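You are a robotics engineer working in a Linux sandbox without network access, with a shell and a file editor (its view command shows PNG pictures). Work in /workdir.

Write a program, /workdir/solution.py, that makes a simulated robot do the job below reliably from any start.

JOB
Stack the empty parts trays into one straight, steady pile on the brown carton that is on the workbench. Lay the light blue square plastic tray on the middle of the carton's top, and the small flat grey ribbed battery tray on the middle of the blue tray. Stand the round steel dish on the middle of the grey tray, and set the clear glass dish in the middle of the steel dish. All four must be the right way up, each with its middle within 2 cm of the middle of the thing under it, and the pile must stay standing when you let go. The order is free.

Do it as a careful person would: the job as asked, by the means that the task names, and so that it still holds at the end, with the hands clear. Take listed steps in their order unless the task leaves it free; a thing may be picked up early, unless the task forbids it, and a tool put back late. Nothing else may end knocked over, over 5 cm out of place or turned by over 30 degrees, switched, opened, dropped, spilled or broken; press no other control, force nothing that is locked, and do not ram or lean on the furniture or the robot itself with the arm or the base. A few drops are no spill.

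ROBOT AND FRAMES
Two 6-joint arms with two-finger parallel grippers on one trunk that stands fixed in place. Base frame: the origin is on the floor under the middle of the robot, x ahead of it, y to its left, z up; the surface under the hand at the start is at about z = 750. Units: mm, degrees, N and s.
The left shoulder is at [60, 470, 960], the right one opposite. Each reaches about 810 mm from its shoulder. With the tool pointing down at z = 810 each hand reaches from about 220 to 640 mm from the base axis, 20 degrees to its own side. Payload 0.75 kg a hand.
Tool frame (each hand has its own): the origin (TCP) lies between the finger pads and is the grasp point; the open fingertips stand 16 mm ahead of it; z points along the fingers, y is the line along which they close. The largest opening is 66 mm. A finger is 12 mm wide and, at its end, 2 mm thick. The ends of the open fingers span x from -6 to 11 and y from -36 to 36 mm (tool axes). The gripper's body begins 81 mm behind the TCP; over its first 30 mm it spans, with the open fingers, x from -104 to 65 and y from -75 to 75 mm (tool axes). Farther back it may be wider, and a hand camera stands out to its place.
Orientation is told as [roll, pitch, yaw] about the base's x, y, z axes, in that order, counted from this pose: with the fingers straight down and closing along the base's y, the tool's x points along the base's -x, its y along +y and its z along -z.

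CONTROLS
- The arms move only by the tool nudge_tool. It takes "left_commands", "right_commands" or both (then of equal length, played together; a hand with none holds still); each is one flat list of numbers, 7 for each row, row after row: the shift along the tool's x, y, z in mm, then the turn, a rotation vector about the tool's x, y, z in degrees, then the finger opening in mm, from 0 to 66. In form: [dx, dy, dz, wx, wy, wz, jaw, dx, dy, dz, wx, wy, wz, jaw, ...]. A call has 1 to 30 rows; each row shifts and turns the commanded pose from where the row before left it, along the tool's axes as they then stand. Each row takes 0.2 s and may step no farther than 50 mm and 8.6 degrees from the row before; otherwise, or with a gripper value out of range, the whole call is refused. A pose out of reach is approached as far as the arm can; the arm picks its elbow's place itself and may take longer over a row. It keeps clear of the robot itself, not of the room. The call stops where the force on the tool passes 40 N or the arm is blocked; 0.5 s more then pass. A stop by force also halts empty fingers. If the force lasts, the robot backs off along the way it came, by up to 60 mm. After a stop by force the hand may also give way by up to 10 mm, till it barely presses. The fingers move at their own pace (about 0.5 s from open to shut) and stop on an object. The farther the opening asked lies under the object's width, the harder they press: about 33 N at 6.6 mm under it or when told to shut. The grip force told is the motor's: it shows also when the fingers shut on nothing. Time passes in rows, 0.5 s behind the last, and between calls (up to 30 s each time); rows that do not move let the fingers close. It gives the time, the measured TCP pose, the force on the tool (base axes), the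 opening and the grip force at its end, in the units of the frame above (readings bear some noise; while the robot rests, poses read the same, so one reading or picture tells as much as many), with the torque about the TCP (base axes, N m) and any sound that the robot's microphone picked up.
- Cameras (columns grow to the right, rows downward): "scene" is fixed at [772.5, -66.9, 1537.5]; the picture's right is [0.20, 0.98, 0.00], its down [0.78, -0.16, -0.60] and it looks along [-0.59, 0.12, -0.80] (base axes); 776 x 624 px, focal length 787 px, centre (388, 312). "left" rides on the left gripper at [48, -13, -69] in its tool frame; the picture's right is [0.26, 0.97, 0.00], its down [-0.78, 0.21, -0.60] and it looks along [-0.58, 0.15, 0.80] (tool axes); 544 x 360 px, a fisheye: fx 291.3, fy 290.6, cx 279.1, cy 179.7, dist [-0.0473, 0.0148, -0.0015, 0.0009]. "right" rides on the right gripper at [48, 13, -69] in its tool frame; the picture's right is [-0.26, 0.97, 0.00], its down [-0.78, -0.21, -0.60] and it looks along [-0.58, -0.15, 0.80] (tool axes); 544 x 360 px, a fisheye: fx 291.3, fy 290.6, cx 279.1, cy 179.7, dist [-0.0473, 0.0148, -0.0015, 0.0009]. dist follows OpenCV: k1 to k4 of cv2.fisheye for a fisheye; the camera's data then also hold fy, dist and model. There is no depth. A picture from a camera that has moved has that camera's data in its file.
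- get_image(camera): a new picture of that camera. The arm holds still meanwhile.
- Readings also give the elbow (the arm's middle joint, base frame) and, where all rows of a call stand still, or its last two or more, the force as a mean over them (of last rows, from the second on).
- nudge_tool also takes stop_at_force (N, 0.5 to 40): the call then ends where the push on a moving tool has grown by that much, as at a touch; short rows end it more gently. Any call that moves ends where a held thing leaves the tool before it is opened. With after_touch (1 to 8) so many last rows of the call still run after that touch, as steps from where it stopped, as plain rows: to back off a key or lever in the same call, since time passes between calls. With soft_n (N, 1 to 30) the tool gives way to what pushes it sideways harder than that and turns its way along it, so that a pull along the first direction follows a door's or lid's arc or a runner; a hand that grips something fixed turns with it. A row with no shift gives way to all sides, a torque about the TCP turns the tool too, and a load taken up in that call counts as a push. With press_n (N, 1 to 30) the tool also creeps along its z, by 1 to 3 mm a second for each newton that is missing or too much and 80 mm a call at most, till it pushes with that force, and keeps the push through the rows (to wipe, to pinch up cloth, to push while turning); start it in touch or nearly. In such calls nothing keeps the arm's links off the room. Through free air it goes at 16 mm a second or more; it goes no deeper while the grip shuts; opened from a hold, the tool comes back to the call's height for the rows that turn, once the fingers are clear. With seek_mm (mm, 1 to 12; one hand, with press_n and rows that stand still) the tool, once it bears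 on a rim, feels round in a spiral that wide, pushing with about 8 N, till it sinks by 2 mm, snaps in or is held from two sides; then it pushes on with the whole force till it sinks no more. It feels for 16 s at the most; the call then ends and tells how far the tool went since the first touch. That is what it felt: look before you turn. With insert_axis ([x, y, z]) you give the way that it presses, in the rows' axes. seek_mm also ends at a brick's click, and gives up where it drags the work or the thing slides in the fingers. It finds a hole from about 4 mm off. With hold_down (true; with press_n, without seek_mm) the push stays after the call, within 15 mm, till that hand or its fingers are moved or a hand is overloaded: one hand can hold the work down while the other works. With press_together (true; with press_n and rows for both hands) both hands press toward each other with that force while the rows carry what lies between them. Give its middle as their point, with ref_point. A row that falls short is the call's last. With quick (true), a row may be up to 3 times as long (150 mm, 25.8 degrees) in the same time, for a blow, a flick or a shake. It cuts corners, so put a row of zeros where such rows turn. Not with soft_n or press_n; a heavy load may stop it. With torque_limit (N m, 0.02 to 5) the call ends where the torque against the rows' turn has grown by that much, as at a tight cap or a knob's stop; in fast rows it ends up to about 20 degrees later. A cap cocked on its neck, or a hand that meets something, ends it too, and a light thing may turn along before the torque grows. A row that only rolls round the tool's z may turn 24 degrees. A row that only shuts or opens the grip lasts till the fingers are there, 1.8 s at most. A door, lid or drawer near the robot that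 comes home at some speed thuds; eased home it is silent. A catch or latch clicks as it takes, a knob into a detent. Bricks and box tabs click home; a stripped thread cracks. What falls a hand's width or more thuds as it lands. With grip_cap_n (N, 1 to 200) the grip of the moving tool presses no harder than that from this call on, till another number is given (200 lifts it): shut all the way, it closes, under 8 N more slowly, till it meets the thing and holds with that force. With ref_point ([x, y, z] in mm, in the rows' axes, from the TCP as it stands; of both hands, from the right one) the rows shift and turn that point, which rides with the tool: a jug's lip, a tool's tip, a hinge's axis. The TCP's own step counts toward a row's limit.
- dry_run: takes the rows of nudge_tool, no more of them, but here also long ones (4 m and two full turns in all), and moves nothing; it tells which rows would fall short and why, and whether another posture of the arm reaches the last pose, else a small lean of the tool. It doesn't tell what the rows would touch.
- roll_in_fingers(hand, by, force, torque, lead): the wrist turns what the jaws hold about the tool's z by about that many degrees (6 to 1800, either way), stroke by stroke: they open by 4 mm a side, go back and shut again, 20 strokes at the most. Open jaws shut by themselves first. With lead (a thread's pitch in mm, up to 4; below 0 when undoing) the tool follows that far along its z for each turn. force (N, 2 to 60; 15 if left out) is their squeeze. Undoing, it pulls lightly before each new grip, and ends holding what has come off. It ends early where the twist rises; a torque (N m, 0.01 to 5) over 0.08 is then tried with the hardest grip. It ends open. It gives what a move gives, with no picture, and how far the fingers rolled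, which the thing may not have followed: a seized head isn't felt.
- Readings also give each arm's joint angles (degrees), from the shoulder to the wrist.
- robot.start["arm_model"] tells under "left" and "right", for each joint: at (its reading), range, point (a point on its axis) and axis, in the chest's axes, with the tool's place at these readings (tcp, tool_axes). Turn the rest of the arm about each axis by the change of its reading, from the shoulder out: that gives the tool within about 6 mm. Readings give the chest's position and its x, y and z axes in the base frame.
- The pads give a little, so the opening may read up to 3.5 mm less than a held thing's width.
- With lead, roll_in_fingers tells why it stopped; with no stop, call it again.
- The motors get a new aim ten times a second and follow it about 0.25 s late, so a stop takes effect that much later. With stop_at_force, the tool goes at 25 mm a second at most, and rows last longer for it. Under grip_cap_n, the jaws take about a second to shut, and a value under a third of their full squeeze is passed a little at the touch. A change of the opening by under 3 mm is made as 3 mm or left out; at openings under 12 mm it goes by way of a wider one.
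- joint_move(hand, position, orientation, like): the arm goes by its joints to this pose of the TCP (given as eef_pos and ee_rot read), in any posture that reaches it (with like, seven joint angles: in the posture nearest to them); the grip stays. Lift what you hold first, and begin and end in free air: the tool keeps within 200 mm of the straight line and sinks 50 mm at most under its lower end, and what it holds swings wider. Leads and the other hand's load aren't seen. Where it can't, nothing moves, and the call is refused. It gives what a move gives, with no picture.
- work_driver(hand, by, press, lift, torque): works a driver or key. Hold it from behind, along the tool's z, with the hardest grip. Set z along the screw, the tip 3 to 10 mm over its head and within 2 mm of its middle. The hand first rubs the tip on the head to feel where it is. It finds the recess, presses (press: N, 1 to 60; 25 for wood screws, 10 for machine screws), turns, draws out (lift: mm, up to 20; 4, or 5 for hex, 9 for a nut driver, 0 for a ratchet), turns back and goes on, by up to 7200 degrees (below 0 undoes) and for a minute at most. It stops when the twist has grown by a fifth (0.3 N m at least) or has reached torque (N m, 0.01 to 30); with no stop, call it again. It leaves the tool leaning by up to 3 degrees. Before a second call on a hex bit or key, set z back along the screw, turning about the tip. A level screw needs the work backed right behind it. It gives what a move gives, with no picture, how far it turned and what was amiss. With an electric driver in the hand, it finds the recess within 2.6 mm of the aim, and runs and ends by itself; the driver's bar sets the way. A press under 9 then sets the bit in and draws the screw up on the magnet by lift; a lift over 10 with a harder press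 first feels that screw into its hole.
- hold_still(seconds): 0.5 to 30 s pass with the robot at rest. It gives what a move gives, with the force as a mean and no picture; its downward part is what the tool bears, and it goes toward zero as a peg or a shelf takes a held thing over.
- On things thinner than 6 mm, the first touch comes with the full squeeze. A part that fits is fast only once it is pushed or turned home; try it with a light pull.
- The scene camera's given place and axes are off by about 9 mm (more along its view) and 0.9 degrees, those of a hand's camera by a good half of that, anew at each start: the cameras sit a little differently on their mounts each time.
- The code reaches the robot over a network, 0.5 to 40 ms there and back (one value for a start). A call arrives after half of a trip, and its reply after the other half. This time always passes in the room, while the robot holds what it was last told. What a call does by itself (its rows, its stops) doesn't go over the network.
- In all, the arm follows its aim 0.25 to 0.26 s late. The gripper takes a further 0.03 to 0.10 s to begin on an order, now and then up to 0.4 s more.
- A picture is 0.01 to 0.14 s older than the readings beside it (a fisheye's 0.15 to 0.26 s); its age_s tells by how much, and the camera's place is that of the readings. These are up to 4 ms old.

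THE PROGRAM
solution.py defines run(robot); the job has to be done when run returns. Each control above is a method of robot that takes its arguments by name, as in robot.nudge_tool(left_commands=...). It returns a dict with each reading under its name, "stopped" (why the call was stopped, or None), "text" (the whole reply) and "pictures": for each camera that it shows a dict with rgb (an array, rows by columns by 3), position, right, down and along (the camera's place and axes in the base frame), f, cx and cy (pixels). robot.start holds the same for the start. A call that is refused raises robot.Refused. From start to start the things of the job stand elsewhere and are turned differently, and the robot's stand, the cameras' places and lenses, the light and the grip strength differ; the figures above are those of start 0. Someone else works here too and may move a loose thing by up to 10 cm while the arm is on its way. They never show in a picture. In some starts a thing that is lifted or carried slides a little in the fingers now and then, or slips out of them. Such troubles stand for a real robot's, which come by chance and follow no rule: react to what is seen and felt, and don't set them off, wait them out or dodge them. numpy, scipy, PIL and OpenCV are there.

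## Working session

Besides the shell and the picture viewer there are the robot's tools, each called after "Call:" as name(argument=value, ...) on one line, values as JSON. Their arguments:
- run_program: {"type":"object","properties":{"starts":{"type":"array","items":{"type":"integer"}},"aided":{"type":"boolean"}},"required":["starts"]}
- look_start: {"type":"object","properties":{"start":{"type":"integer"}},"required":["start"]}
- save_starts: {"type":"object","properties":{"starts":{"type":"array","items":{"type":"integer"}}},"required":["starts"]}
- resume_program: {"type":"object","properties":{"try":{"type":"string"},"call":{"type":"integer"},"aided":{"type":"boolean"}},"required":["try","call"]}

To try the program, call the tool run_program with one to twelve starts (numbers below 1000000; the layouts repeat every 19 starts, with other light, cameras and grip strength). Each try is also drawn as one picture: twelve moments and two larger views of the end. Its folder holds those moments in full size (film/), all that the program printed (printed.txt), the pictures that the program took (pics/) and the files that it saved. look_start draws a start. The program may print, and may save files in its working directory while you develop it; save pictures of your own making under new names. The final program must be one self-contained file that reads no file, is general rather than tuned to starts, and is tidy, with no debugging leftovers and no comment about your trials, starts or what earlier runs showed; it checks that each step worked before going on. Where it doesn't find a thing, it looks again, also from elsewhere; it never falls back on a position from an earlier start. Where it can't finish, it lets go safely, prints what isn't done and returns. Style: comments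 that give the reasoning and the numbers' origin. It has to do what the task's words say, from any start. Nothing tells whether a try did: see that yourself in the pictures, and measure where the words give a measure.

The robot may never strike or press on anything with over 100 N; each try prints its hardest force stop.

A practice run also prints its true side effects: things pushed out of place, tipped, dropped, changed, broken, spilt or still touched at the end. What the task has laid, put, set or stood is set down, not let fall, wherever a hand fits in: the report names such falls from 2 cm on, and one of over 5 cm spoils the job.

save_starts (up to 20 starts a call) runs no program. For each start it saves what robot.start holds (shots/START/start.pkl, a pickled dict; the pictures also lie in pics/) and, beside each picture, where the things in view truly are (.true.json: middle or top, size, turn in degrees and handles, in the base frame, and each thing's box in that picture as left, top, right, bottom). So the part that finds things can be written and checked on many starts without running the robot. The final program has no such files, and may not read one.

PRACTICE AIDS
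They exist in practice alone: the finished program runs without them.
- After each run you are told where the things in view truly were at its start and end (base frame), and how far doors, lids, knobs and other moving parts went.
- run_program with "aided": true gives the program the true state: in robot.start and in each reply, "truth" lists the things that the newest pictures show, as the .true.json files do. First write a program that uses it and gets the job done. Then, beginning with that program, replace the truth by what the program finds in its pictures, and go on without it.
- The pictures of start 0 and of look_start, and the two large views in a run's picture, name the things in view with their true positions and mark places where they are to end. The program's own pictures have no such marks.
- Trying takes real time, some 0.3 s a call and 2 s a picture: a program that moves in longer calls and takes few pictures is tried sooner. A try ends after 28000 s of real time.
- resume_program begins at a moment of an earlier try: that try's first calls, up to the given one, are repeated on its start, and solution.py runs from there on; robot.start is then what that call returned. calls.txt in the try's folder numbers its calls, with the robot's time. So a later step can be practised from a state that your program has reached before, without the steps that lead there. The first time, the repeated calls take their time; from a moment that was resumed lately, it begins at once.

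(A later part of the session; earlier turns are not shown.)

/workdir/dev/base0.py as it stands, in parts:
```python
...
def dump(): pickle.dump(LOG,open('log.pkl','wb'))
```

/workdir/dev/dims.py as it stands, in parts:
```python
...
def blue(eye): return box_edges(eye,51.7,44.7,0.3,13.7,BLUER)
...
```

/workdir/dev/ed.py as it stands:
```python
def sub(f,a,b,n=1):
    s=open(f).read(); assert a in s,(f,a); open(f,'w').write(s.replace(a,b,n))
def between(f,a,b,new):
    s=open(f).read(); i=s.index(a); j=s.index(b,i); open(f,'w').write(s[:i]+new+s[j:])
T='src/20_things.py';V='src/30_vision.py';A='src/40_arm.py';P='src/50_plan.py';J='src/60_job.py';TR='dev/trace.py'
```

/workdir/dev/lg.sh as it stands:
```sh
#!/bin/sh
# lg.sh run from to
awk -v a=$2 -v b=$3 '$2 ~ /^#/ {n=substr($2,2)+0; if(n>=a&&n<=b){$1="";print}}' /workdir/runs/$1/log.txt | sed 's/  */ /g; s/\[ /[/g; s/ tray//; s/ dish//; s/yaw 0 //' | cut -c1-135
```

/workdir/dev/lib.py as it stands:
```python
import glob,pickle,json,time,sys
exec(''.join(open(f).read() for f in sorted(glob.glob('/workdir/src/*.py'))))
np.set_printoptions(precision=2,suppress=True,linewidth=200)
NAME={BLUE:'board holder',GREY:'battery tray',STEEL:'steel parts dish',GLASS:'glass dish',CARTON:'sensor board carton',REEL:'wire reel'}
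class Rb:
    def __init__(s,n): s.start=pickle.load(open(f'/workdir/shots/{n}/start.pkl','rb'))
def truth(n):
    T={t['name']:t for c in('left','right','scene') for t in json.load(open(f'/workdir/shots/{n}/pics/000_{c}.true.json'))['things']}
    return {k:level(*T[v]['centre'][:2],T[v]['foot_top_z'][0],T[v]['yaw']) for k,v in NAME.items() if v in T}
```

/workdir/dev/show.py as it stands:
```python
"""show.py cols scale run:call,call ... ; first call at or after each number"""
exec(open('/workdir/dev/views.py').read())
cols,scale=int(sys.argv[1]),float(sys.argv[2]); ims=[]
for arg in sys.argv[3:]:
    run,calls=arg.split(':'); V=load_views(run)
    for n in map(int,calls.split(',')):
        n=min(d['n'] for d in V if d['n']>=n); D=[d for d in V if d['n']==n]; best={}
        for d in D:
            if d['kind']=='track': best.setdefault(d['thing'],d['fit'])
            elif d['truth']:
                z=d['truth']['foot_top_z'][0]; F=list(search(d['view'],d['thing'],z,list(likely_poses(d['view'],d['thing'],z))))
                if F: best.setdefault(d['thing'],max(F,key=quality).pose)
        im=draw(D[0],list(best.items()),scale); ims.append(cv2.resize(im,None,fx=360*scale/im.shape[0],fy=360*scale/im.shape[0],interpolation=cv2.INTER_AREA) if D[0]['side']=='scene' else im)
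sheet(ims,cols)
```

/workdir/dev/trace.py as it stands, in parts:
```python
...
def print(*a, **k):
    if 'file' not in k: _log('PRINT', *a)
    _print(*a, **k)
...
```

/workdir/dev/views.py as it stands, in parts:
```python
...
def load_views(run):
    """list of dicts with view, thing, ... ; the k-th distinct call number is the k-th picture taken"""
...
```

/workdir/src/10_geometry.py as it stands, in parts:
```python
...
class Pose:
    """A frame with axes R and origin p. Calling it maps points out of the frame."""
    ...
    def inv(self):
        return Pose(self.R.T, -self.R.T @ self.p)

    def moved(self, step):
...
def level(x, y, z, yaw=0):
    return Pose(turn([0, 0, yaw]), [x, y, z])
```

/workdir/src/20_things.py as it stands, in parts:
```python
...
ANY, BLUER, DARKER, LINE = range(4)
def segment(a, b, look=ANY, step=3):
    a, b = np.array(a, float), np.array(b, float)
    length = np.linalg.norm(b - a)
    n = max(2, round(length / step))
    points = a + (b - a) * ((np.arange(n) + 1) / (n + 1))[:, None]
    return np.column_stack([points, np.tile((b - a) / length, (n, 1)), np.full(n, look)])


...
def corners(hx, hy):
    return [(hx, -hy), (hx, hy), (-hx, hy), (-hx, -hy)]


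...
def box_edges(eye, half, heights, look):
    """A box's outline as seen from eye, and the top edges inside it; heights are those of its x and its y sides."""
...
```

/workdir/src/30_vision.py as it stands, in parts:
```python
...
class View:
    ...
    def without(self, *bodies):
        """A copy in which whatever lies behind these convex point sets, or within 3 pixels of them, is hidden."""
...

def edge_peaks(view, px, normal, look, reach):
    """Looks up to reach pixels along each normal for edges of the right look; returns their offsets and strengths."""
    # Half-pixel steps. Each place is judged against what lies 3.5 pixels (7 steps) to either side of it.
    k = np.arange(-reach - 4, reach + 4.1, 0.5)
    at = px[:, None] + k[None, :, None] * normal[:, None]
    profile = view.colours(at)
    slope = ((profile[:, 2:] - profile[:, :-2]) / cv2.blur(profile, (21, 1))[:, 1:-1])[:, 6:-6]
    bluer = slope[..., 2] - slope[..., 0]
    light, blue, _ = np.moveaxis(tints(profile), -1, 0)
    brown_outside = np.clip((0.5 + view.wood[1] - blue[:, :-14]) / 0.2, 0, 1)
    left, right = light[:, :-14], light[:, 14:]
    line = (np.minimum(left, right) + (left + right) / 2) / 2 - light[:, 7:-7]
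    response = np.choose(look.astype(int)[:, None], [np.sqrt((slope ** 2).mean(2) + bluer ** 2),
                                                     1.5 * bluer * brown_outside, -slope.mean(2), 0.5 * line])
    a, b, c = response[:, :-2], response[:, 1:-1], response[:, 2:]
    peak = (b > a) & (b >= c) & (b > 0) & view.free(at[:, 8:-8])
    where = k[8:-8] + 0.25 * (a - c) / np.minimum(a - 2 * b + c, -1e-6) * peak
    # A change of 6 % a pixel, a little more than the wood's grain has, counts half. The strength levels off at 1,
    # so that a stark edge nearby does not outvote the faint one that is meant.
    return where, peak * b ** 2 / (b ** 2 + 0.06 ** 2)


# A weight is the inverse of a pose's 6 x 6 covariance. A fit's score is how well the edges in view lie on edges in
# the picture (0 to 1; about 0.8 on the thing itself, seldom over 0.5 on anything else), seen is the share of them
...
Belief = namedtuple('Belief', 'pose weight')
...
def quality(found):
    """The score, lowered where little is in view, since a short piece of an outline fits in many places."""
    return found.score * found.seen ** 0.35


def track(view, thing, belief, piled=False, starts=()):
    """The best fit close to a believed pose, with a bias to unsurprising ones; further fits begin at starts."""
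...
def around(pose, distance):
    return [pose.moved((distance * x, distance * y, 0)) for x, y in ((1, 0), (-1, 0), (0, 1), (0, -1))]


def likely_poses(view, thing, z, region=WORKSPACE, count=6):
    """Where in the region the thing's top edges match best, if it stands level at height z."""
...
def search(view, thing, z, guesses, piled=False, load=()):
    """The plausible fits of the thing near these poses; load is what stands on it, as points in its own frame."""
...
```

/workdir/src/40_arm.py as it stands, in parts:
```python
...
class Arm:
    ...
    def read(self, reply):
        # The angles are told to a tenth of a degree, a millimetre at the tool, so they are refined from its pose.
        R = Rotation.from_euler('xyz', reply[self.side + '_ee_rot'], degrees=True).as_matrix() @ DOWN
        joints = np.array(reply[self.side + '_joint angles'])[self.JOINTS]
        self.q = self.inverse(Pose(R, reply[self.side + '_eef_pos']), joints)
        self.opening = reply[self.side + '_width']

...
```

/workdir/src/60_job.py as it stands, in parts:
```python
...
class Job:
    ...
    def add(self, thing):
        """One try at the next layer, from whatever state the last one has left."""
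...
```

```bash
cd /workdir && sh dev/lg.sh 032_start208 120 166 | grep -v 'hold+'; echo; sh dev/lg.sh 032_start208 292 350 | grep -v 'hold+'
```

```text
 #120 sight carton 0.78 0.84 z750 err [-1.6 1.5 0.5] tilt 0.7/0 | 0.67 0.84 z750 err [-3.4 10.5 -16.8] yaw 0 tilt 1.5/0
 #120 track blue 0.68 0.82 s0 [-0.8 -0.2 0.4 -0.1 0. 0.1] err [-1.1 0.9 0.4] tilt 0.1/0 sp0.9
 #120 track grey 0.62 1.00 s5 [0.3 -0.4 2. 1.7 0.1 -0. ] err [-1.2 3.8 1.5] tilt 1.7/0 sp1.1
 #120 PRINT Trouble: the grey does not sit well on the blue tray.
 #120 PLAN grey left 1.0 lean 14 [510. -13. 56. 57.] [511. -13. 56. 57.] goal [443.9 76.9 808.5] 89
 #120 inspect_pile
 #121 move [-0.9 9.4 -1.6 0.4 -1.6 -0.5]
 #123 sight carton 0.79 0.78 z750 err [6.3 -1.9 -0.6] yaw -0 tilt 0.2/0 | 0.66 0.81 z750 err [-2.5 -1.7 -1.5] tilt 1.7/0
 #123 track blue 0.86 0.87 s0 [0.8 -0.8 -0.7 0.1 -0.2 -0.1] err [7.5 -2.6 -0.7] tilt 0.2/0 sp0.7
 #123 PILE carto [444. 76. 750.] t0 blue [445. 76. 800.] t0
 #125 sight grey 0.71 1.00 z808 err [9.1 -2.3 -0.8] yaw -1 tilt 2.4/0 | 0.78 1.00 z808 err [-3.4 1.8 17.1] yaw -0 tilt 0.9/0
 #125 PLAN grey left 1.3 lean 14 [522. -13. 58. 57.] [519. -13. 57. 57.] goal [452.5 73.4 808.5] 89
 #125 pick
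 #128 track grey 0.71 0.84 s5 [-1.3 0. 5. -1.9 0.6 0.2] err [7.7 -2.2 4.2] yaw -0 tilt 2.0/0 sp0.5
 #130 track grey 0.70 0.81 s1 [-2.5 0.2 0.9 -1.1 0.4 -0. ] err [5.1 -2. 5.1] yaw -0 tilt 1.1/0 sp0.5
 #131 move touch [-0.1 0.1 0.9 0.1 0.1 -0.1]
 #132 jaw 30 41.7 33.1 bias [0.3 -0.2 0.1 0.1 -2.6 -1.6]
 #133 move [-1.1 -0.1 -6.7 0.5 0.7 0.1]
 #134 hold grey 0.68 0.69 s2 [0.6 0.2 -1.7 0.8 -0.4 0.8] err [8. -1.7 2.6] yaw -0 tilt 1.3/1 sp0.5
 #134 vantage [-25. 0. 50.]
 #136 hold grey 0.66 0.69 s2 [0.9 0.3 -1.5 0.9 -0.6 1. ] err [7.4 -0.5 2.7] tilt 0.4/1 sp0.5
 #136 track blue 0.81 0.37 s1 [-0.3 1.2 1.5 -0. -0.2 -0.2] err [7.1 -1.4 1.5] yaw -0 tilt 0.2/0 sp0.6
 #136 line_up
 #137 move [2.1 -0.2 1.3 -0.3 -0.3 -0.1]
 #138 hold grey 0.66 0.69 s8 [0. -0.1 -3.6 3.2 0. 0.2] err [6.6 -2.2 2.2] tilt 2.0/2 sp0.5
 #138 track blue 0.73 0.31 s2 [0. -0.6 1.6 0.1 0.3 -0.2] err [7.2 -2. 1.6] yaw -0 tilt 0.3/0 sp0.5
 #142 hold grey 0.64 0.69 s7 [0.5 0.2 -2.9 3. -0.7 0.8] err [7.7 -1.9 2.5] tilt 0.6/0 sp0.5
 #142 track blue 0.73 0.40 s2 [0.1 -0.5 1.6 -0.2 0.2 0.2] err [7.3 -2.4 1.6] yaw -0 tilt 0.2/0 sp0.4
 #142 lower
 #143 move touch [2.7 -3.4 6.6 -0.7 -0.5 -0.1]
 #144 hold grey 0.66 0.69 s2 [0.9 0.1 -0.9 -0. -0.2 0.7] err [7.6 -2. 5.2] yaw -0 tilt 3.7/0 sp0.6
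 #144 vantage [-25. 0. 50.]
 #147 hold grey 0.66 0.70 s10 [-0. -0.1 -3.9 3.6 -0.1 0.2] err [7.1 -2.1 2. ] yaw -1 tilt 4.0/4 sp0.5
 #147 track blue 0.84 0.44 s1 [0. 1.2 1.8 -0.1 -0.3 0.1] err [7.3 -1.3 1.8] yaw -0 tilt 0.3/0 sp0.5
 #147 line_up
 #149 hold grey 0.65 0.69 s10 [0.1 -0.1 -3.7 3.7 -0. 0.2] err [7. -2.3 2.7] yaw -0 tilt 0.2/0 sp0.5
 #149 track blue 0.74 0.31 s3 [0.4 -1.2 1.6 0.1 0.2 -0.3] err [7.7 -2.5 1.6] yaw -0 tilt 0.3/0 sp0.5
 #155 hold grey 0.63 0.70 s10 [-0. -0.1 -3.6 3.7 0.1 0.2] err [6.7 -2.3 2.7] yaw -1 tilt 0.2/0 sp0.5
 #155 track blue 0.75 0.37 s2 [-0.6 0.3 1.4 -0.1 0.3 0.1] err [7.1 -2.1 1.4] yaw -0 tilt 0.3/0 sp0.5
 #155 lower
 #156 move touch [0.7 0.2 5.9 -0.5 -0.1 0.7]
 #157 hold grey 0.63 0.66 s1 [-0.5 0. 0.2 -1.4 0.5 -0.2] err [6.6 -1.6 6.4] yaw -1 tilt 5.6/0 sp0.6
 #157 vantage [-25. 0. 50.]
 #160 hold grey 0.66 0.70 s11 [0. -0.1 -4. 3.9 0.2 0.3] err [7.1 -2.2 1.7] yaw -1 tilt 5.1/5 sp0.5
 #160 track blue 0.84 0.44 s1 [0.2 0.7 1.6 -0. -0.2 0.3] err [6.3 -1.4 1.6] tilt 0.2/0 sp0.5
 #160 line_up
 #162 hold grey 0.65 0.69 s11 [0.1 -0.2 -3.7 4. 0.2 0.2] err [6.5 -2.5 2.2] tilt 0.3/0 sp0.5
 #162 track blue 0.74 0.31 s2 [-0.1 -0.9 1.7 0.1 0.3 -0.3] err [6.2 -2.4 1.7] yaw -0 tilt 0.3/0 sp0.5
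 #164 hold grey 0.62 0.69 s10 [0.2 -0.1 -3.6 4. 0.1 0.2] err [7.1 -2.4 2.3] yaw -0 tilt 0.3/0 sp0.5
 #164 hold* grey 0.65 0.68 s1 [0.8 0. -3.4 4.4 -0.7 1.6] err [7.7 -2.3 2.4] yaw 1 tilt 1.1/0 sp0.6
 #164 track blue 0.74 0.39 s2 [0. -0.2 1.5 -0.1 0.2 0.1] err [6.2 -2.6 1.5] yaw -0 tilt 0.3/0 sp0.4
 #164 lower
 #165 move touch [1.1 -0.3 6.3 -0.5 -0.2 0.2]
 #166 hold grey 0.73 0.68 s3 [1.3 0.7 0.4 -0.3 -0.2 0.6] err [8.5 -0.9 6.8] tilt 4.8/0 sp0.5
 #166 vantage [-25. 0. 50.]

 #292 hold glass 0.70 0.46 s1 [-0.2 1.3 -0.8 -0.4 0. 0.1] err [7.6 -2.1 0.7] tilt 0.3/2 sp1.0
 #292 track blue 0.89 0.16 s1 [-0.8 0.6 0.4 0.2 0. 0. ] err [6.4 -2.2 0.4] yaw -0 tilt 3.4/0 sp0.8
 #292 track steel 0.55 0.66 s1 [0.9 -0.6 1.2 -0.1 0.4 0.1] err [6.8 -2. 0.1] tilt 4.9/0 sp0.5
 #292 lower
 #293 move touch [-0.4 -0.6 4.5 -0. -0.2 -0.1]
 #294 hold glass 0.67 0.46 s1 [-0.1 1.4 -0.4 -0.5 -0.3 0.2] err [7.6 -1.5 0.6] tilt 0.6/1 sp1.0
 #294 let_go
 #296 jaw 21.3 21.3 0.1 bias [0.3 -0.1 0.1 0.2 -2.5 -1.7]
 #297 inspect_pile
 #300 sight carton 0.71 0.72 z750 err [1.9 2. -0.5] yaw -0 tilt 10.8/0 | 0.64 0.59 z750 err [42.9 1. 2.6] yaw -1 tilt 9.0/0
 #302 sight carton 0.78 0.72 z750 err [4.4 0.4 -0.7] yaw -0 tilt 0.1/0 | 0.60 0.69 z750 err [-15.8 -19.9 0.2] yaw 90 tilt 11.2/0
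 #302 track blue 0.83 0.38 s1 [2.5 -0.8 -1.6 -0.3 0.3 0.1] err [7.9 -2.4 -2.4] yaw -1 tilt 9.7/0 sp0.8
 #302 track grey 0.78 0.25 s5 [-5. 6.8 -0.7 -0.1 -0.1 -0.4] err [-3. 4.4 -2.2] yaw -1 tilt 13.6/0 sp1.1
 #302 track steel 0.46 0.51 s7 [-9.1 5. -1.2 -0.2 -0.3 -0.3] err [0.1 4.5 -3.8] tilt 13.7/0 sp0.9
 #302 track glass 0.85 1.00 s1 [-1.5 -1.8 0.2 -1.1 3.3 0.1] err [7.6 -2.6 -2.8] tilt 12.3/1 sp1.5
 #304 sight carton 0.79 0.75 z750 err [4.2 -0.5 1.1] yaw -0 tilt 0.8/0 | 0.60 0.75 z750 err [3.7 -16.7 1.6] tilt 1.6/0
 #304 track blue 0.67 0.40 s0 [1.6 0.9 -0.2 0. -0. 0.1] err [8.1 -2. -1.1] yaw -0 tilt 13.6/0 sp0.9
 #304 track grey 0.85 0.18 s1 [-1. 4.6 -0.4 -0.1 -0.1 -0.4] err [0.6 2.6 -2.3] yaw -1 tilt 19.2/0 sp1.1
 #304 track steel 0.47 0.44 s5 [-6.4 5.3 -0.8 -0.3 -0.1 -0.2] err [2.9 5.2 -4.1] tilt 19.2/0 sp1.0
 #304 track glass 0.65 1.00 s16 [-2.2 -8.9 -4.2 -3. 7.1 -4.8] err [7.9 -8.9 -8.5] tilt 19.5/1 sp1.6
 #304 PRINT Trouble: the glass does not sit well on the steel dish.
 #304 PLAN glass left 0.4 lean 14 [498. -1. 51. 12.] [507. -1. 54. 13.] goal [450.3 75.8 829.4] -61
 #304 inspect_pile
 #306 sight carton 0.77 0.68 z750 err [3.3 1. -1. ] yaw -0 tilt 0.2/0 | 0.65 0.59 z750 err [41.5 2.2 2. ] yaw -1 tilt 8.8/0
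 #306 track blue 0.66 0.24 s2 [5.6 -1.1 -0.6 -0.1 -0.1 -0.5] err [14. -2.1 -1.7] yaw -1 tilt 19.2/0 sp1.0
 #306 track grey 0.82 0.23 s3 [-2.2 5.9 -0.4 -0.1 -0. -0.5] err [-0.3 4.9 -2.3] yaw -1 tilt 19.2/0 sp1.2
 #306 track steel 0.47 0.51 s5 [-6.8 4.6 0.2 0. -0.3 1.4] err [2.7 5.5 -3.1] tilt 19.2/0 sp1.0
 #306 PILE carto [444. 75. 750.] t0 blue [444. 76. 800.] t0 grey [444. 78. 809.] t0 steel [441. 76. 817.5] t0
 #308 sight glass 0.89 1.00 z829 err [5.3 -1.5 -0.9] tilt 0.2/1 | 0.63 1.00 z750 err [152.6 -345.1 -74.6] yaw 0 tilt 0.2/1
 #308 PLAN glass left 0.4 lean 14 [506. -1. 54. 12.] [506. -1. 53. 13.] goal [450.6 76.8 829.4] -61
 #308 pick
 #311 track glass 0.86 0.79 s1 [0.1 0.7 2.1 0.1 0. 0. ] err [5.3 -0.8 1.2] tilt 0.1/1 sp0.7
 #314 track glass 0.80 0.72 s0 [-0.1 0. 0.5 0. -0.1 0. ] err [5.2 -0.8 1.7] tilt 0.1/1 sp0.7
 #315 move touch [-0.3 0.3 1.1 0.1 0.1 0. ]
 #316 jaw 0 2.8 33.0 bias [0.4 -0.1 0.1 0.2 -2.3 -1.6]
 #317 move [0.3 -0.6 -3.3 0.4 0.3 0.2]
 #318 hold glass 0.74 0.46 s1 [-0.8 0.7 -1.2 -0.7 -0.1 0.1] err [6.3 -0.5 1. ] tilt 0.4/2 sp1.0
 #318 vantage [0. 25. 50.]
 #321 hold glass 0.74 0.46 s1 [-1. 0.7 -1.7 -0.8 0.5 -0. ] err [6.7 -0.6 0.5] tilt 0.6/2 sp1.0
 #321 track blue 0.87 0.07 s1 [4.9 -0.3 0.2 -0. 0. 0.5] err [13.3 -1.3 -0.9] tilt 19.2/0 sp2.2
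 #321 track steel 0.53 0.79 s5 [-1. -1.1 -4.4 -0.2 0.7 -0.9] err [11.7 -3.3 -7.7] tilt 19.2/0 sp0.6
 #321 line_up
 #323 hold glass 0.79 0.46 s1 [-1. 0.7 -1.9 -0.8 0.6 -0. ] err [6.9 -0.7 0.6] tilt 0.3/2 sp1.0
 #323 track blue 0.18 0.12 s0 [0. -0.1 0. -0. -0. 0.1] err [7.7 -2.3 -0.6] yaw -1 tilt 26.9/0 sp1.3
 #323 vantage [25. 43.3 50. ]
 #326 hold glass 0.70 0.46 s1 [-1. 0.6 -1.8 -0.9 0.6 -0.1] err [6.7 -1.3 0.2] tilt 0.2/2 sp1.0
 #326 hold* glass 0.71 0.47 s0 [-0.7 0.5 -2.1 -1. 0.2 -0. ] err [6.8 -1.4 0. ] tilt 0.5/2 sp2.1
 #326 track blue 0.17 0.19 s2 [-8.7 -3.8 0.3 -0. -0.1 -0.1] err [-1. -6. -0.3] yaw -1 tilt 26.9/0 sp2.8
 #328 sight carton
 #328 PRINT Trouble: the pile is not seen.
 #328 set_aside
 #330 hold glass 0.77 0.46 s1 [-1.1 0.7 -2. -0.9 0.7 -0.1] err [6.8 -0.8 1.2] tilt 0.2/2 sp1.0
 #330 lower
 #331 move touch [0.2 -1.5 1.7 -0.3 0.1 0.3]
 #332 move touch [0.3 -1.8 3.8 -0.4 -0. 0.3]
 #333 hold glass 0.72 0.44 s1 [-0.6 1. -0.5 -0.3 -0.6 0.2] err [6.5 -1.4 1. ] tilt 1.4/1 sp1.0
 #333 let_go
 #335 jaw 21.6 21.6 0.0 bias [0.4 -0.1 0.1 0.2 -2.3 -1.6]
 #336 PLAN glass left 0.8 lean 22 [507. 13. 48. -30.] [488. 5. 41. -6.] goal [452.9 75.7 816.8] -77
 #336 inspect_pile
 #339 sight carton
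 #341 sight carton
 #341 find
 #343 sight carton
 #345 sight carton
 #347 sight carton
 #349 sight carton
```

```bash
cd /workdir && cat > /tmp/a.py <<'E'
exec(open('/workdir/dev/lib.py').read())
import os
rng=np.random.default_rng(0); p=level(0,0,800,10)
for i in range(1,56):
    p=(level(0,0,800,rng.uniform(0,90))@p.inv())@p
    if i%10==0 or i>48: print(i,'%.1e'%abs(np.linalg.det(p.R)-1),end='; ')
print()
for d in sorted(glob.glob('/workdir/runs/03[01]*')+glob.glob('/workdir/runs/02[45]*')):
    recs,_=pickle.load(open(d+'/views.pkl','rb'))
    print(d[-12:],'%.0e'%max(abs(np.linalg.det(r[3][0])-1) for r in recs if r[3] is not None),end=' | ')
E
python3 /tmp/a.py; python3 dev/show.py 2 1.4 032_start208:125,128,130,144,157,160
```

```text
10 9.4e-14; 20 9.6e-11; 30 9.8e-08; 40 1.0e-04; 49 5.3e-02; 50 1.1e-01; 51 2.3e-01; 52 5.1e-01; 53 1.3e+00; 54 4.2e+00; 55 2.6e+01; Traceback (most recent call last):
  File "/tmp/a.py", line 9, in <module>
    recs,_=pickle.load(open(d+'/views.pkl','rb'))
                       ~~~~^^^^^^^^^^^^^^^^^^^^^
FileNotFoundError: [Errno 2] No such file or directory: '/workdir/runs/024_start118/views.pkl'
```

View /tmp/m.png

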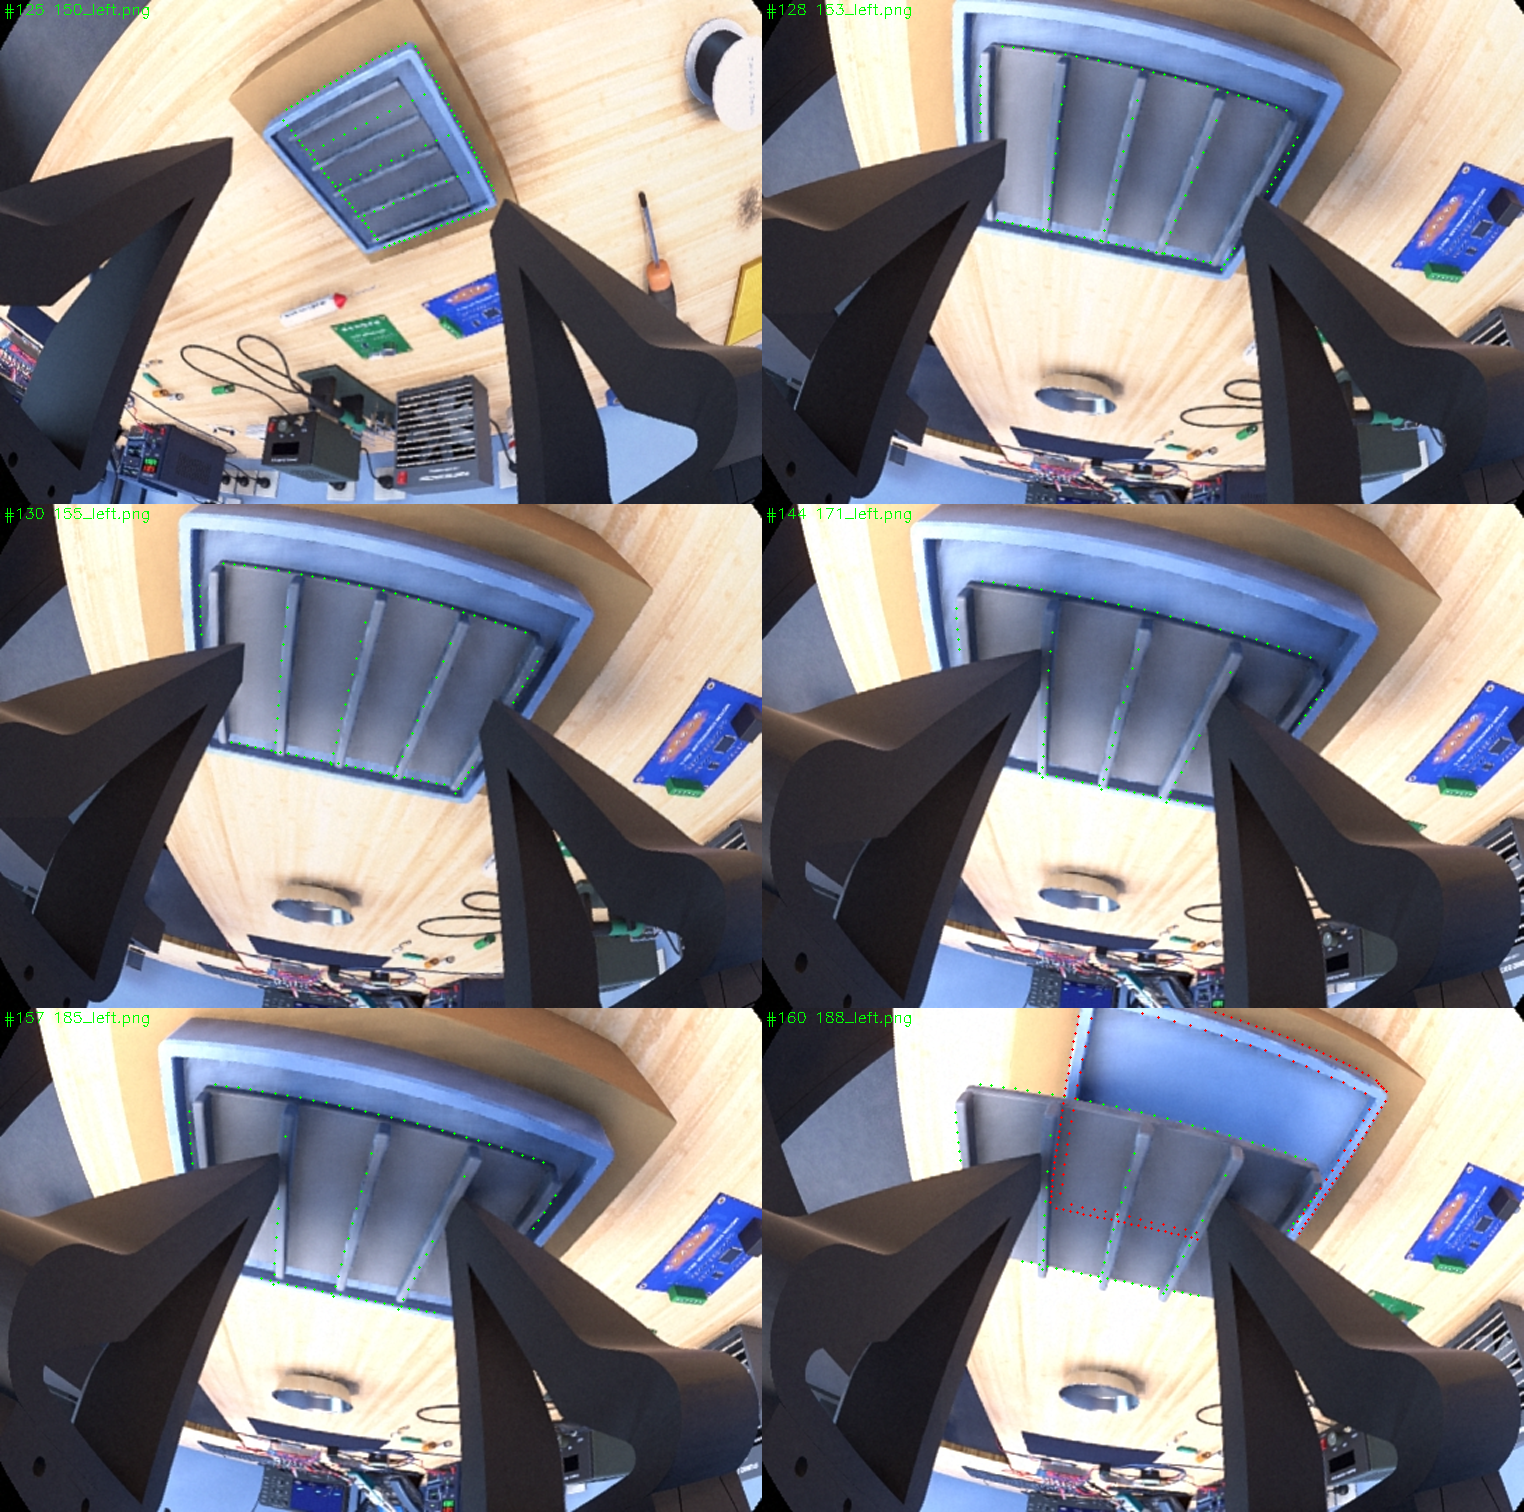

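```bash
cd /workdir && cat > /tmp/e.py <<'E'
exec(open('dev/ed.py').read())
G='src/10_geometry.py'
sub(G,"""        return Pose(self.R.T, -self.R.T @ self.p)
""","""        # Not the transpose: with that, rounding errors would double each time that one pose corrects another.
        R = np.linalg.inv(self.R)
        return Pose(R, -R @ self.p)
""")
E
python3 /tmp/e.py; cat > dev/greywall.py <<'E'
exec(open('/workdir/dev/views.py').read())
import os
from multiprocessing import Pool
def walls(inner):
    c,d=corners(52,45),corners(48-inner,41-inner)
    return [[(*q[j],z) for q,zs in ((c,(0,14)),(d,(8.5,14))) for j in (i-1,i) for z in zs] for i in range(4)]
runs=[r for r in sorted(os.listdir('/workdir/runs')) if r[:3] in sys.argv[1].split(',') and os.path.exists(f'/workdir/runs/{r}/views.pkl')]
def one(run):
    out=[]; blue={}; seen=set()
    for d in load_views(run):
        if d['kind']=='track' and d['thing'] is BLUE and d['role']=='track' and d['truth'] and d['fit'].p[2]>795:
            blue[d['side']]=(level(*d['fit'].p[:2],800,d['fit'].yaw),d['fit'].p+[0,0,7]-d['truth']['centre'])
        if d['thing'] is GREY and d['truth'] and d['side'] in blue and 805<d['truth']['centre'][2]<816 and d['n'] not in seen:
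            B,eb=blue[d['side']]; v=d['view']; res=[]
            if d['kind']=='track' and d['role']=='track' and (v.hidden.mean()>0 and track(v,GREY,d['belief'],True).seen<0.5): continue
            seen.add(d['n'])
            for vv in (v,v.without(*map(B,walls(0))),v.without(*map(B,walls(1.5)))):
                if d['kind']=='track':
                    kind=d['role']+('near' if np.linalg.norm(v.camera.p-B.p)<135 else '')
                    f=track(vv,GREY,d['belief'],True,around(d['expected'],7) if d['role']=='track' else ())
                else:
                    kind='sight'; reg=B.p[:2]+np.outer([-1,1],[69,69])
                    F=search(vv,GREY,808.5,list(likely_poses(vv,GREY,808.5,reg)),True)
                    if not F: res.append(np.full(5,np.nan)); continue
                    f=max(F,key=lambda f:quality(f)-0.004*abs(f.pose.p[2]-808.5))
                e=f.pose([0,0,4])-d['truth']['centre']-eb
                res.append(np.r_[np.hypot(*e[:2]),e[2],abs(f.pose.tilt-d['truth']['tilt']),f.score,f.seen])
            out.append((kind,run,d['n'],np.array(res)))
    return out
with Pool(2) as p: O=sum(p.map(one,runs),[])
for kind in sorted({o[0] for o in O}):
    R=np.array([o[3] for o in O if o[0]==kind]); print(kind,len(R))
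    for k,name in enumerate(('plain','walls','walls+')):
        r=R[:,k]; print('  %-7s xy %.1f/%.1f z mean %.1f max %.1f tilt %.1f/%.1f score %.2f min %.2f seen %.2f min %.2f nan %d'%(name,np.nanmean(r[:,0]),np.nanmax(r[:,0]),np.nanmean(r[:,1]),np.nanmax(np.abs(r[:,1])),np.nanmean(r[:,2]),np.nanmax(r[:,2]),np.nanmean(r[:,3]),np.nanmin(r[:,3]),np.nanmean(r[:,4]),np.nanmin(r[:,4]),np.isnan(r[:,0]).sum()))
E
python3 dev/greywall.py 025,030,031,032
```

```text
holdnear 33
  plain   xy 2.4/5.7 z mean 0.8 max 5.3 tilt 1.6/5.6 score 0.67 min 0.54 seen 0.67 min 0.63 nan 0
  walls   xy 2.2/5.1 z mean 0.5 max 4.4 tilt 1.3/4.3 score 0.59 min 0.00 seen 0.28 min 0.00 nan 0
  walls+  xy 2.1/5.1 z mean 0.5 max 4.4 tilt 1.3/4.3 score 0.56 min 0.00 seen 0.26 min 0.00 nan 0
sight 11
  plain   xy 5.4/16.5 z mean 7.8 max 17.8 tilt 3.6/5.9 score 0.67 min 0.63 seen 1.00 min 1.00 nan 0
  walls   xy 10.1/27.5 z mean -3.5 max 6.8 tilt 1.5/2.8 score 0.61 min 0.43 seen 0.75 min 0.50 nan 0
  walls+  xy 9.0/27.9 z mean -3.9 max 7.5 tilt 1.1/2.3 score 0.64 min 0.49 seen 0.70 min 0.46 nan 0
track 58
  plain   xy 2.5/5.6 z mean 0.6 max 10.3 tilt 1.2/6.4 score 0.60 min 0.39 seen 0.99 min 0.82 nan 0
  walls   xy 2.6/5.0 z mean -0.7 max 8.2 tilt 0.4/6.8 score 0.63 min 0.34 seen 0.56 min 0.23 nan 0
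  walls+  xy 2.8/7.4 z mean -0.5 max 8.3 tilt 0.4/6.2 score 0.61 min 0.28 seen 0.49 min 0.22 nan 0
tracknear 8
  plain   xy 3.0/5.8 z mean 6.0 max 9.1 tilt 2.0/6.2 score 0.64 min 0.59 seen 0.81 min 0.79 nan 0
  walls   xy 2.4/6.2 z mean 4.3 max 11.7 tilt 2.1/6.4 score 0.66 min 0.53 seen 0.45 min 0.37 nan 0
  walls+  xy 2.7/6.3 z mean 4.6 max 11.6 tilt 2.0/6.4 score 0.66 min 0.55 seen 0.44 min 0.37 nan 0
```

```bash
cd /workdir && cat > dev/greywall.py <<'E'
src=open('/workdir/dev/views.py').read()
exec(src)
import os
from multiprocessing import Pool
vs=open('/workdir/src/30_vision.py').read(); i=vs.index('def edge_peaks'); j=vs.index('# A weight is')
exec(vs[i:j].replace('0.5 * line])','0.5 * line, -GAIN * bluer, -0.5 * bright])').replace('    response =','    bright = (np.maximum(left, right) + (left + right) / 2) / 2 - light[:, 7:-7]\n    response ='))
GAIN=1.5
def model(outl,ribs):
    def edges(eye,piled):
        outline,_=box_edges(eye,GREY.half,(3,8),outl)
        if ribs=='near': R=[segment((-32,y,8),(32,y,8),step=6) for y in [y+np.sign(eye[1]-y) for y in (-20.5,0,20.5)]]
        elif ribs=='near5': R=[segment((-32,y,8),(32,y,8),step=6) for y in [y+np.sign(eye[1]-y) for y in (-41,-20.5,0,20.5,41)]]
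        else: R=[segment((-32,y,8),(32,y,8),5,step=6) for y in (-41,-20.5,0,20.5,41)]
        return np.vstack(outline+R)
    return edges
M=[('plain',ANY,'near',1.5),('greyer',4,'near',1.5),('greyer3',4,'near',3),('gr+5',4,'near5',3),('gr+line',4,'line',3)]
runs=[r for r in sorted(os.listdir('/workdir/runs')) if r[:3] in sys.argv[1].split(',') and os.path.exists(f'/workdir/runs/{r}/views.pkl')]
def one(run):
    global GAIN
    out=[]; blue={}; seen=set()
    for d in load_views(run):
        if d['kind']=='track' and d['thing'] is BLUE and d['role']=='track' and d['truth'] and d['fit'].p[2]>795:
            blue[d['side']]=(level(*d['fit'].p[:2],800,d['fit'].yaw),d['fit'].p+[0,0,7]-d['truth']['centre'])
        if d['thing'] is GREY and d['truth'] and d['side'] in blue and 805<d['truth']['centre'][2]<816 and d['n'] not in seen:
            B,eb=blue[d['side']]; v=d['view']; res=[]
            if d['kind']=='track' and d['role']=='track' and (v.hidden.mean()>0 and track(v,GREY,d['belief'],True).seen<0.5): continue
            seen.add(d['n'])
            for name,outl,ribs,GAIN in M:
                GREY.edges=model(outl,ribs); vv=v
                if d['kind']=='track':
                    kind=d['role']+('near' if np.linalg.norm(v.camera.p-B.p)<135 else '')
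                    bel=d['belief']
                    if kind=='tracknear': bel=Belief(level(*(d['truth']['centre']+eb-[0,0,4]),d['expected'].yaw),bel.weight)
                    f=track(vv,GREY,bel,True,around(bel.pose,7) if d['role']=='track' else ())
                else:
                    kind='sight'; reg=B.p[:2]+np.outer([-1,1],[69,69])
                    F=search(vv,GREY,808.5,list(likely_poses(vv,GREY,808.5,reg)),True)
                    if not F: res.append(np.full(5,np.nan)); continue
                    f=max(F,key=lambda f:quality(f)-0.004*abs(f.pose.p[2]-808.5))
                e=f.pose([0,0,4])-d['truth']['centre']-eb*[1,1,kind!='track']
                res.append(np.r_[np.hypot(*e[:2]),e[2],abs(f.pose.tilt-d['truth']['tilt']),f.score,f.seen])
            out.append((kind,run,d['n'],np.array(res)))
    return out
with Pool(2) as p: O=sum(p.map(one,runs),[])
pickle.dump(O,open('/tmp/O.pkl','wb'))
for kind in sorted({o[0] for o in O}):
    R=np.array([o[3] for o in O if o[0]==kind]); print(kind,len(R))
    for k,(name,*_) in enumerate(M):
        r=R[:,k]; print('  %-7s xy %.1f/%.1f z mean %.1f sd %.1f max %.1f tilt %.1f/%.1f score %.2f min %.2f nan %d'%(name,np.nanmean(r[:,0]),np.nanmax(r[:,0]),np.nanmean(r[:,1]),np.nanstd(r[:,1]),np.nanmax(np.abs(r[:,1])),np.nanmean(r[:,2]),np.nanmax(r[:,2]),np.nanmean(r[:,3]),np.nanmin(r[:,3]),np.isnan(r[:,0]).sum()))
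E
python3 dev/greywall.py 025,030,031,032
```

```text
holdnear 33
  plain   xy 2.4/5.7 z mean 0.8 sd 2.3 max 5.3 tilt 1.6/5.6 score 0.67 min 0.54 nan 0
  greyer  xy 2.4/4.9 z mean 0.3 sd 1.6 max 3.5 tilt 0.9/2.5 score 0.58 min 0.41 nan 0
  greyer3 xy 2.4/4.8 z mean 0.3 sd 1.6 max 3.3 tilt 0.9/2.1 score 0.68 min 0.52 nan 0
  gr+5    xy 2.4/4.4 z mean 0.2 sd 1.6 max 3.3 tilt 0.8/2.4 score 0.66 min 0.53 nan 0
  gr+line xy 2.1/4.2 z mean 0.2 sd 1.1 max 2.4 tilt 0.9/2.2 score 0.65 min 0.48 nan 0
sight 11
  plain   xy 5.4/16.5 z mean 7.8 sd 5.1 max 17.8 tilt 3.6/5.9 score 0.67 min 0.63 nan 0
  greyer  xy 3.0/4.6 z mean -2.3 sd 1.2 max 3.4 tilt 1.6/2.7 score 0.60 min 0.54 nan 0
  greyer3 xy 2.8/4.6 z mean -2.0 sd 1.4 max 3.5 tilt 1.6/2.2 score 0.73 min 0.68 nan 0
  gr+5    xy 2.6/4.5 z mean -1.4 sd 1.5 max 3.2 tilt 1.7/3.0 score 0.70 min 0.64 nan 0
  gr+line xy 2.4/3.4 z mean -2.5 sd 1.4 max 3.8 tilt 1.2/1.5 score 0.67 min 0.62 nan 0
track 58
  plain   xy 2.5/5.6 z mean 0.5 sd 2.8 max 9.5 tilt 1.2/6.4 score 0.60 min 0.39 nan 0
  greyer  xy 2.6/6.4 z mean -0.6 sd 2.6 max 7.8 tilt 1.0/4.0 score 0.56 min 0.36 nan 0
  greyer3 xy 2.6/6.5 z mean -0.7 sd 2.6 max 7.8 tilt 1.1/3.8 score 0.68 min 0.49 nan 0
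  gr+5    xy 2.4/5.4 z mean -0.5 sd 2.3 max 7.6 tilt 1.0/4.0 score 0.66 min 0.46 nan 0
  gr+line xy 2.4/5.2 z mean -0.6 sd 2.3 max 7.8 tilt 0.9/3.8 score 0.63 min 0.49 nan 0
tracknear 8
  plain   xy 3.0/6.0 z mean 3.3 sd 0.8 max 4.9 tilt 1.8/2.8 score 0.67 min 0.59 nan 0
  greyer  xy 2.6/5.8 z mean 2.9 sd 1.3 max 4.8 tilt 1.1/2.1 score 0.58 min 0.50 nan 0
  greyer3 xy 2.8/6.0 z mean 2.1 sd 1.5 max 4.8 tilt 1.1/2.1 score 0.67 min 0.62 nan 0
  gr+5    xy 2.9/6.1 z mean 2.0 sd 1.5 max 4.8 tilt 1.1/2.1 score 0.68 min 0.64 nan 0
  gr+line xy 2.9/6.1 z mean 1.7 sd 0.9 max 2.7 tilt 1.1/1.5 score 0.64 min 0.61 nan 0
```

```bash
cd /workdir && cat > dev/greyrib.py <<'E'
s=open('/workdir/dev/greywall.py').read(); exec(s[:s.index("M=[")])
GAIN=3
runs=[r for r in sorted(os.listdir('/workdir/runs')) if r[:3] in sys.argv[1].split(',') and os.path.exists(f'/workdir/runs/{r}/views.pkl')]
def one(run):
    out=[]; seen=set(); V=load_views(run)
    for d in V:
        if d['thing'] is not GREY or not d['truth'] or d['n'] in seen: continue
        seen.add(d['n']); v=d['view']; res=[]; T=d['truth']; z=T['centre'][2]; eb=np.zeros(3)
        if d['kind']=='sight':
            if z>760: continue
            kind='sight '+('scene' if d['side']=='scene' else 'hand')
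        elif d['role']=='track':
            if z>760: continue
            kind='pick'
        else:
            B=[e for e in V if e['n']==d['n'] and e['thing'] is BLUE and e['truth']]
            if B: eb=B[0]['fit'].p+[0,0,7]-B[0]['truth']['centre']; kind='hold over '+('low' if z<828 else 'high')
            elif z<800: kind='hold lift'
            else: continue
        for outl,ribs in ([(ANY,'near'),(ANY,'line'),(4,'line')] if 'hold' in kind else [(BLUER,'near'),(BLUER,'line')]):
            GREY.edges=model(outl,ribs)
            if d['kind']=='sight':
                F=search(v,GREY,750,list(likely_poses(v,GREY,750)))
                if not F: res.append(np.full(7,np.nan)); continue
                f=max(F,key=lambda f:quality(f)-0.004*abs(f.pose.p[2]-750))
            else: f=track(v,GREY,d['belief'],True,around(d['expected'],8) if kind=='pick' else ())
            e=f.pose([0,0,4])-T['centre']-eb
            u=(f.pose.p-v.camera.p)*[1,1,0]; u/=np.linalg.norm(u)
            res.append(np.r_[np.hypot(*e[:2]),e[2],abs(f.pose.tilt-T['tilt']),f.score,f.seen,e@u,e@np.cross([0,0,1],u)])
        out.append((kind,run,d['n'],np.array(res)))
    return out
with Pool(2) as p: O=sum(p.map(one,runs),[])
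pickle.dump(O,open('/tmp/O2.pkl','wb'))
for kind in sorted({o[0] for o in O}):
    R=np.array([o[3] for o in O if o[0]==kind]); print(kind,len(R))
    for k in range(R.shape[1]):
        r=R[:,k]; print('  %d xy %.1f/%.1f along %.1f sd %.1f z mean %.1f sd %.1f max %.1f tilt %.1f/%.1f score %.2f p5 %.2f min %.2f nan %d'%(k,np.nanmean(r[:,0]),np.nanmax(r[:,0]),np.nanmean(r[:,5]),np.nanstd(r[:,5]),np.nanmean(r[:,1]),np.nanstd(r[:,1]),np.nanmax(np.abs(r[:,1])),np.nanmean(r[:,2]),np.nanmax(r[:,2]),np.nanmean(r[:,3]),np.nanpercentile(r[:,3],5),np.nanmin(r[:,3]),np.isnan(r[:,0]).sum()))
E
time python3 dev/greyrib.py 025,030,031,032
```

```text
hold lift 23
  0 xy 5.0/18.8 along 2.2 sd 5.1 z mean 0.7 sd 0.4 max 1.4 tilt 0.4/0.7 score 0.72 p5 0.65 min 0.65 nan 0
  1 xy 5.0/18.7 along 2.1 sd 5.0 z mean 0.8 sd 0.4 max 1.5 tilt 0.4/0.7 score 0.64 p5 0.59 min 0.57 nan 0
  2 xy 5.6/20.2 along 2.5 sd 5.4 z mean 1.2 sd 2.0 max 5.4 tilt 0.7/2.4 score 0.18 p5 0.12 min 0.09 nan 0
hold over high 66
  0 xy 1.3/4.1 along 0.8 sd 1.1 z mean -0.1 sd 1.5 max 4.2 tilt 0.9/3.6 score 0.67 p5 0.59 min 0.48 nan 0
  1 xy 1.2/3.8 along 0.8 sd 1.1 z mean -0.1 sd 1.3 max 4.2 tilt 0.8/7.6 score 0.60 p5 0.54 min 0.46 nan 0
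  2 xy 1.3/3.5 along 0.6 sd 1.2 z mean 0.8 sd 2.1 max 5.4 tilt 1.3/7.7 score 0.34 p5 0.26 min 0.22 nan 0
hold over low 34
  0 xy 1.5/4.6 along 1.0 sd 1.4 z mean 0.2 sd 1.6 max 3.4 tilt 1.1/8.5 score 0.67 p5 0.59 min 0.57 nan 0
  1 xy 1.4/4.3 along 0.9 sd 1.4 z mean 0.3 sd 1.6 max 4.2 tilt 1.2/8.7 score 0.59 p5 0.49 min 0.45 nan 0
  2 xy 1.5/3.7 along 1.2 sd 1.2 z mean 0.3 sd 1.7 max 5.1 tilt 1.6/8.4 score 0.44 p5 0.31 min 0.29 nan 0
pick 45
  0 xy 9.4/83.1 along 7.2 sd 15.8 z mean 1.1 sd 1.1 max 3.3 tilt 0.5/1.2 score 0.70 p5 0.29 min 0.11 nan 0
  1 xy 9.4/83.2 along 7.1 sd 15.8 z mean 1.2 sd 1.1 max 3.3 tilt 0.5/1.2 score 0.60 p5 0.22 min 0.09 nan 0
sight hand 27
  0 xy 5.2/18.5 along 0.3 sd 4.8 z mean -2.1 sd 1.5 max 5.6 tilt 1.2/2.7 score 0.83 p5 0.78 min 0.77 nan 0
  1 xy 5.2/18.0 along -0.0 sd 4.8 z mean -1.3 sd 1.3 max 4.4 tilt 1.2/2.7 score 0.68 p5 0.61 min 0.60 nan 0
sight scene 21
  0 xy 15.3/37.6 along 10.7 sd 12.5 z mean -7.9 sd 5.1 max 15.6 tilt 1.7/3.1 score 0.78 p5 0.66 min 0.66 nan 0
  1 xy 14.7/38.5 along 9.3 sd 12.9 z mean -5.4 sd 4.7 max 12.8 tilt 1.8/4.3 score 0.66 p5 0.55 min 0.52 nan 0
real	0m59.850s
user	1m35.783s
sys	0m4.719s
```

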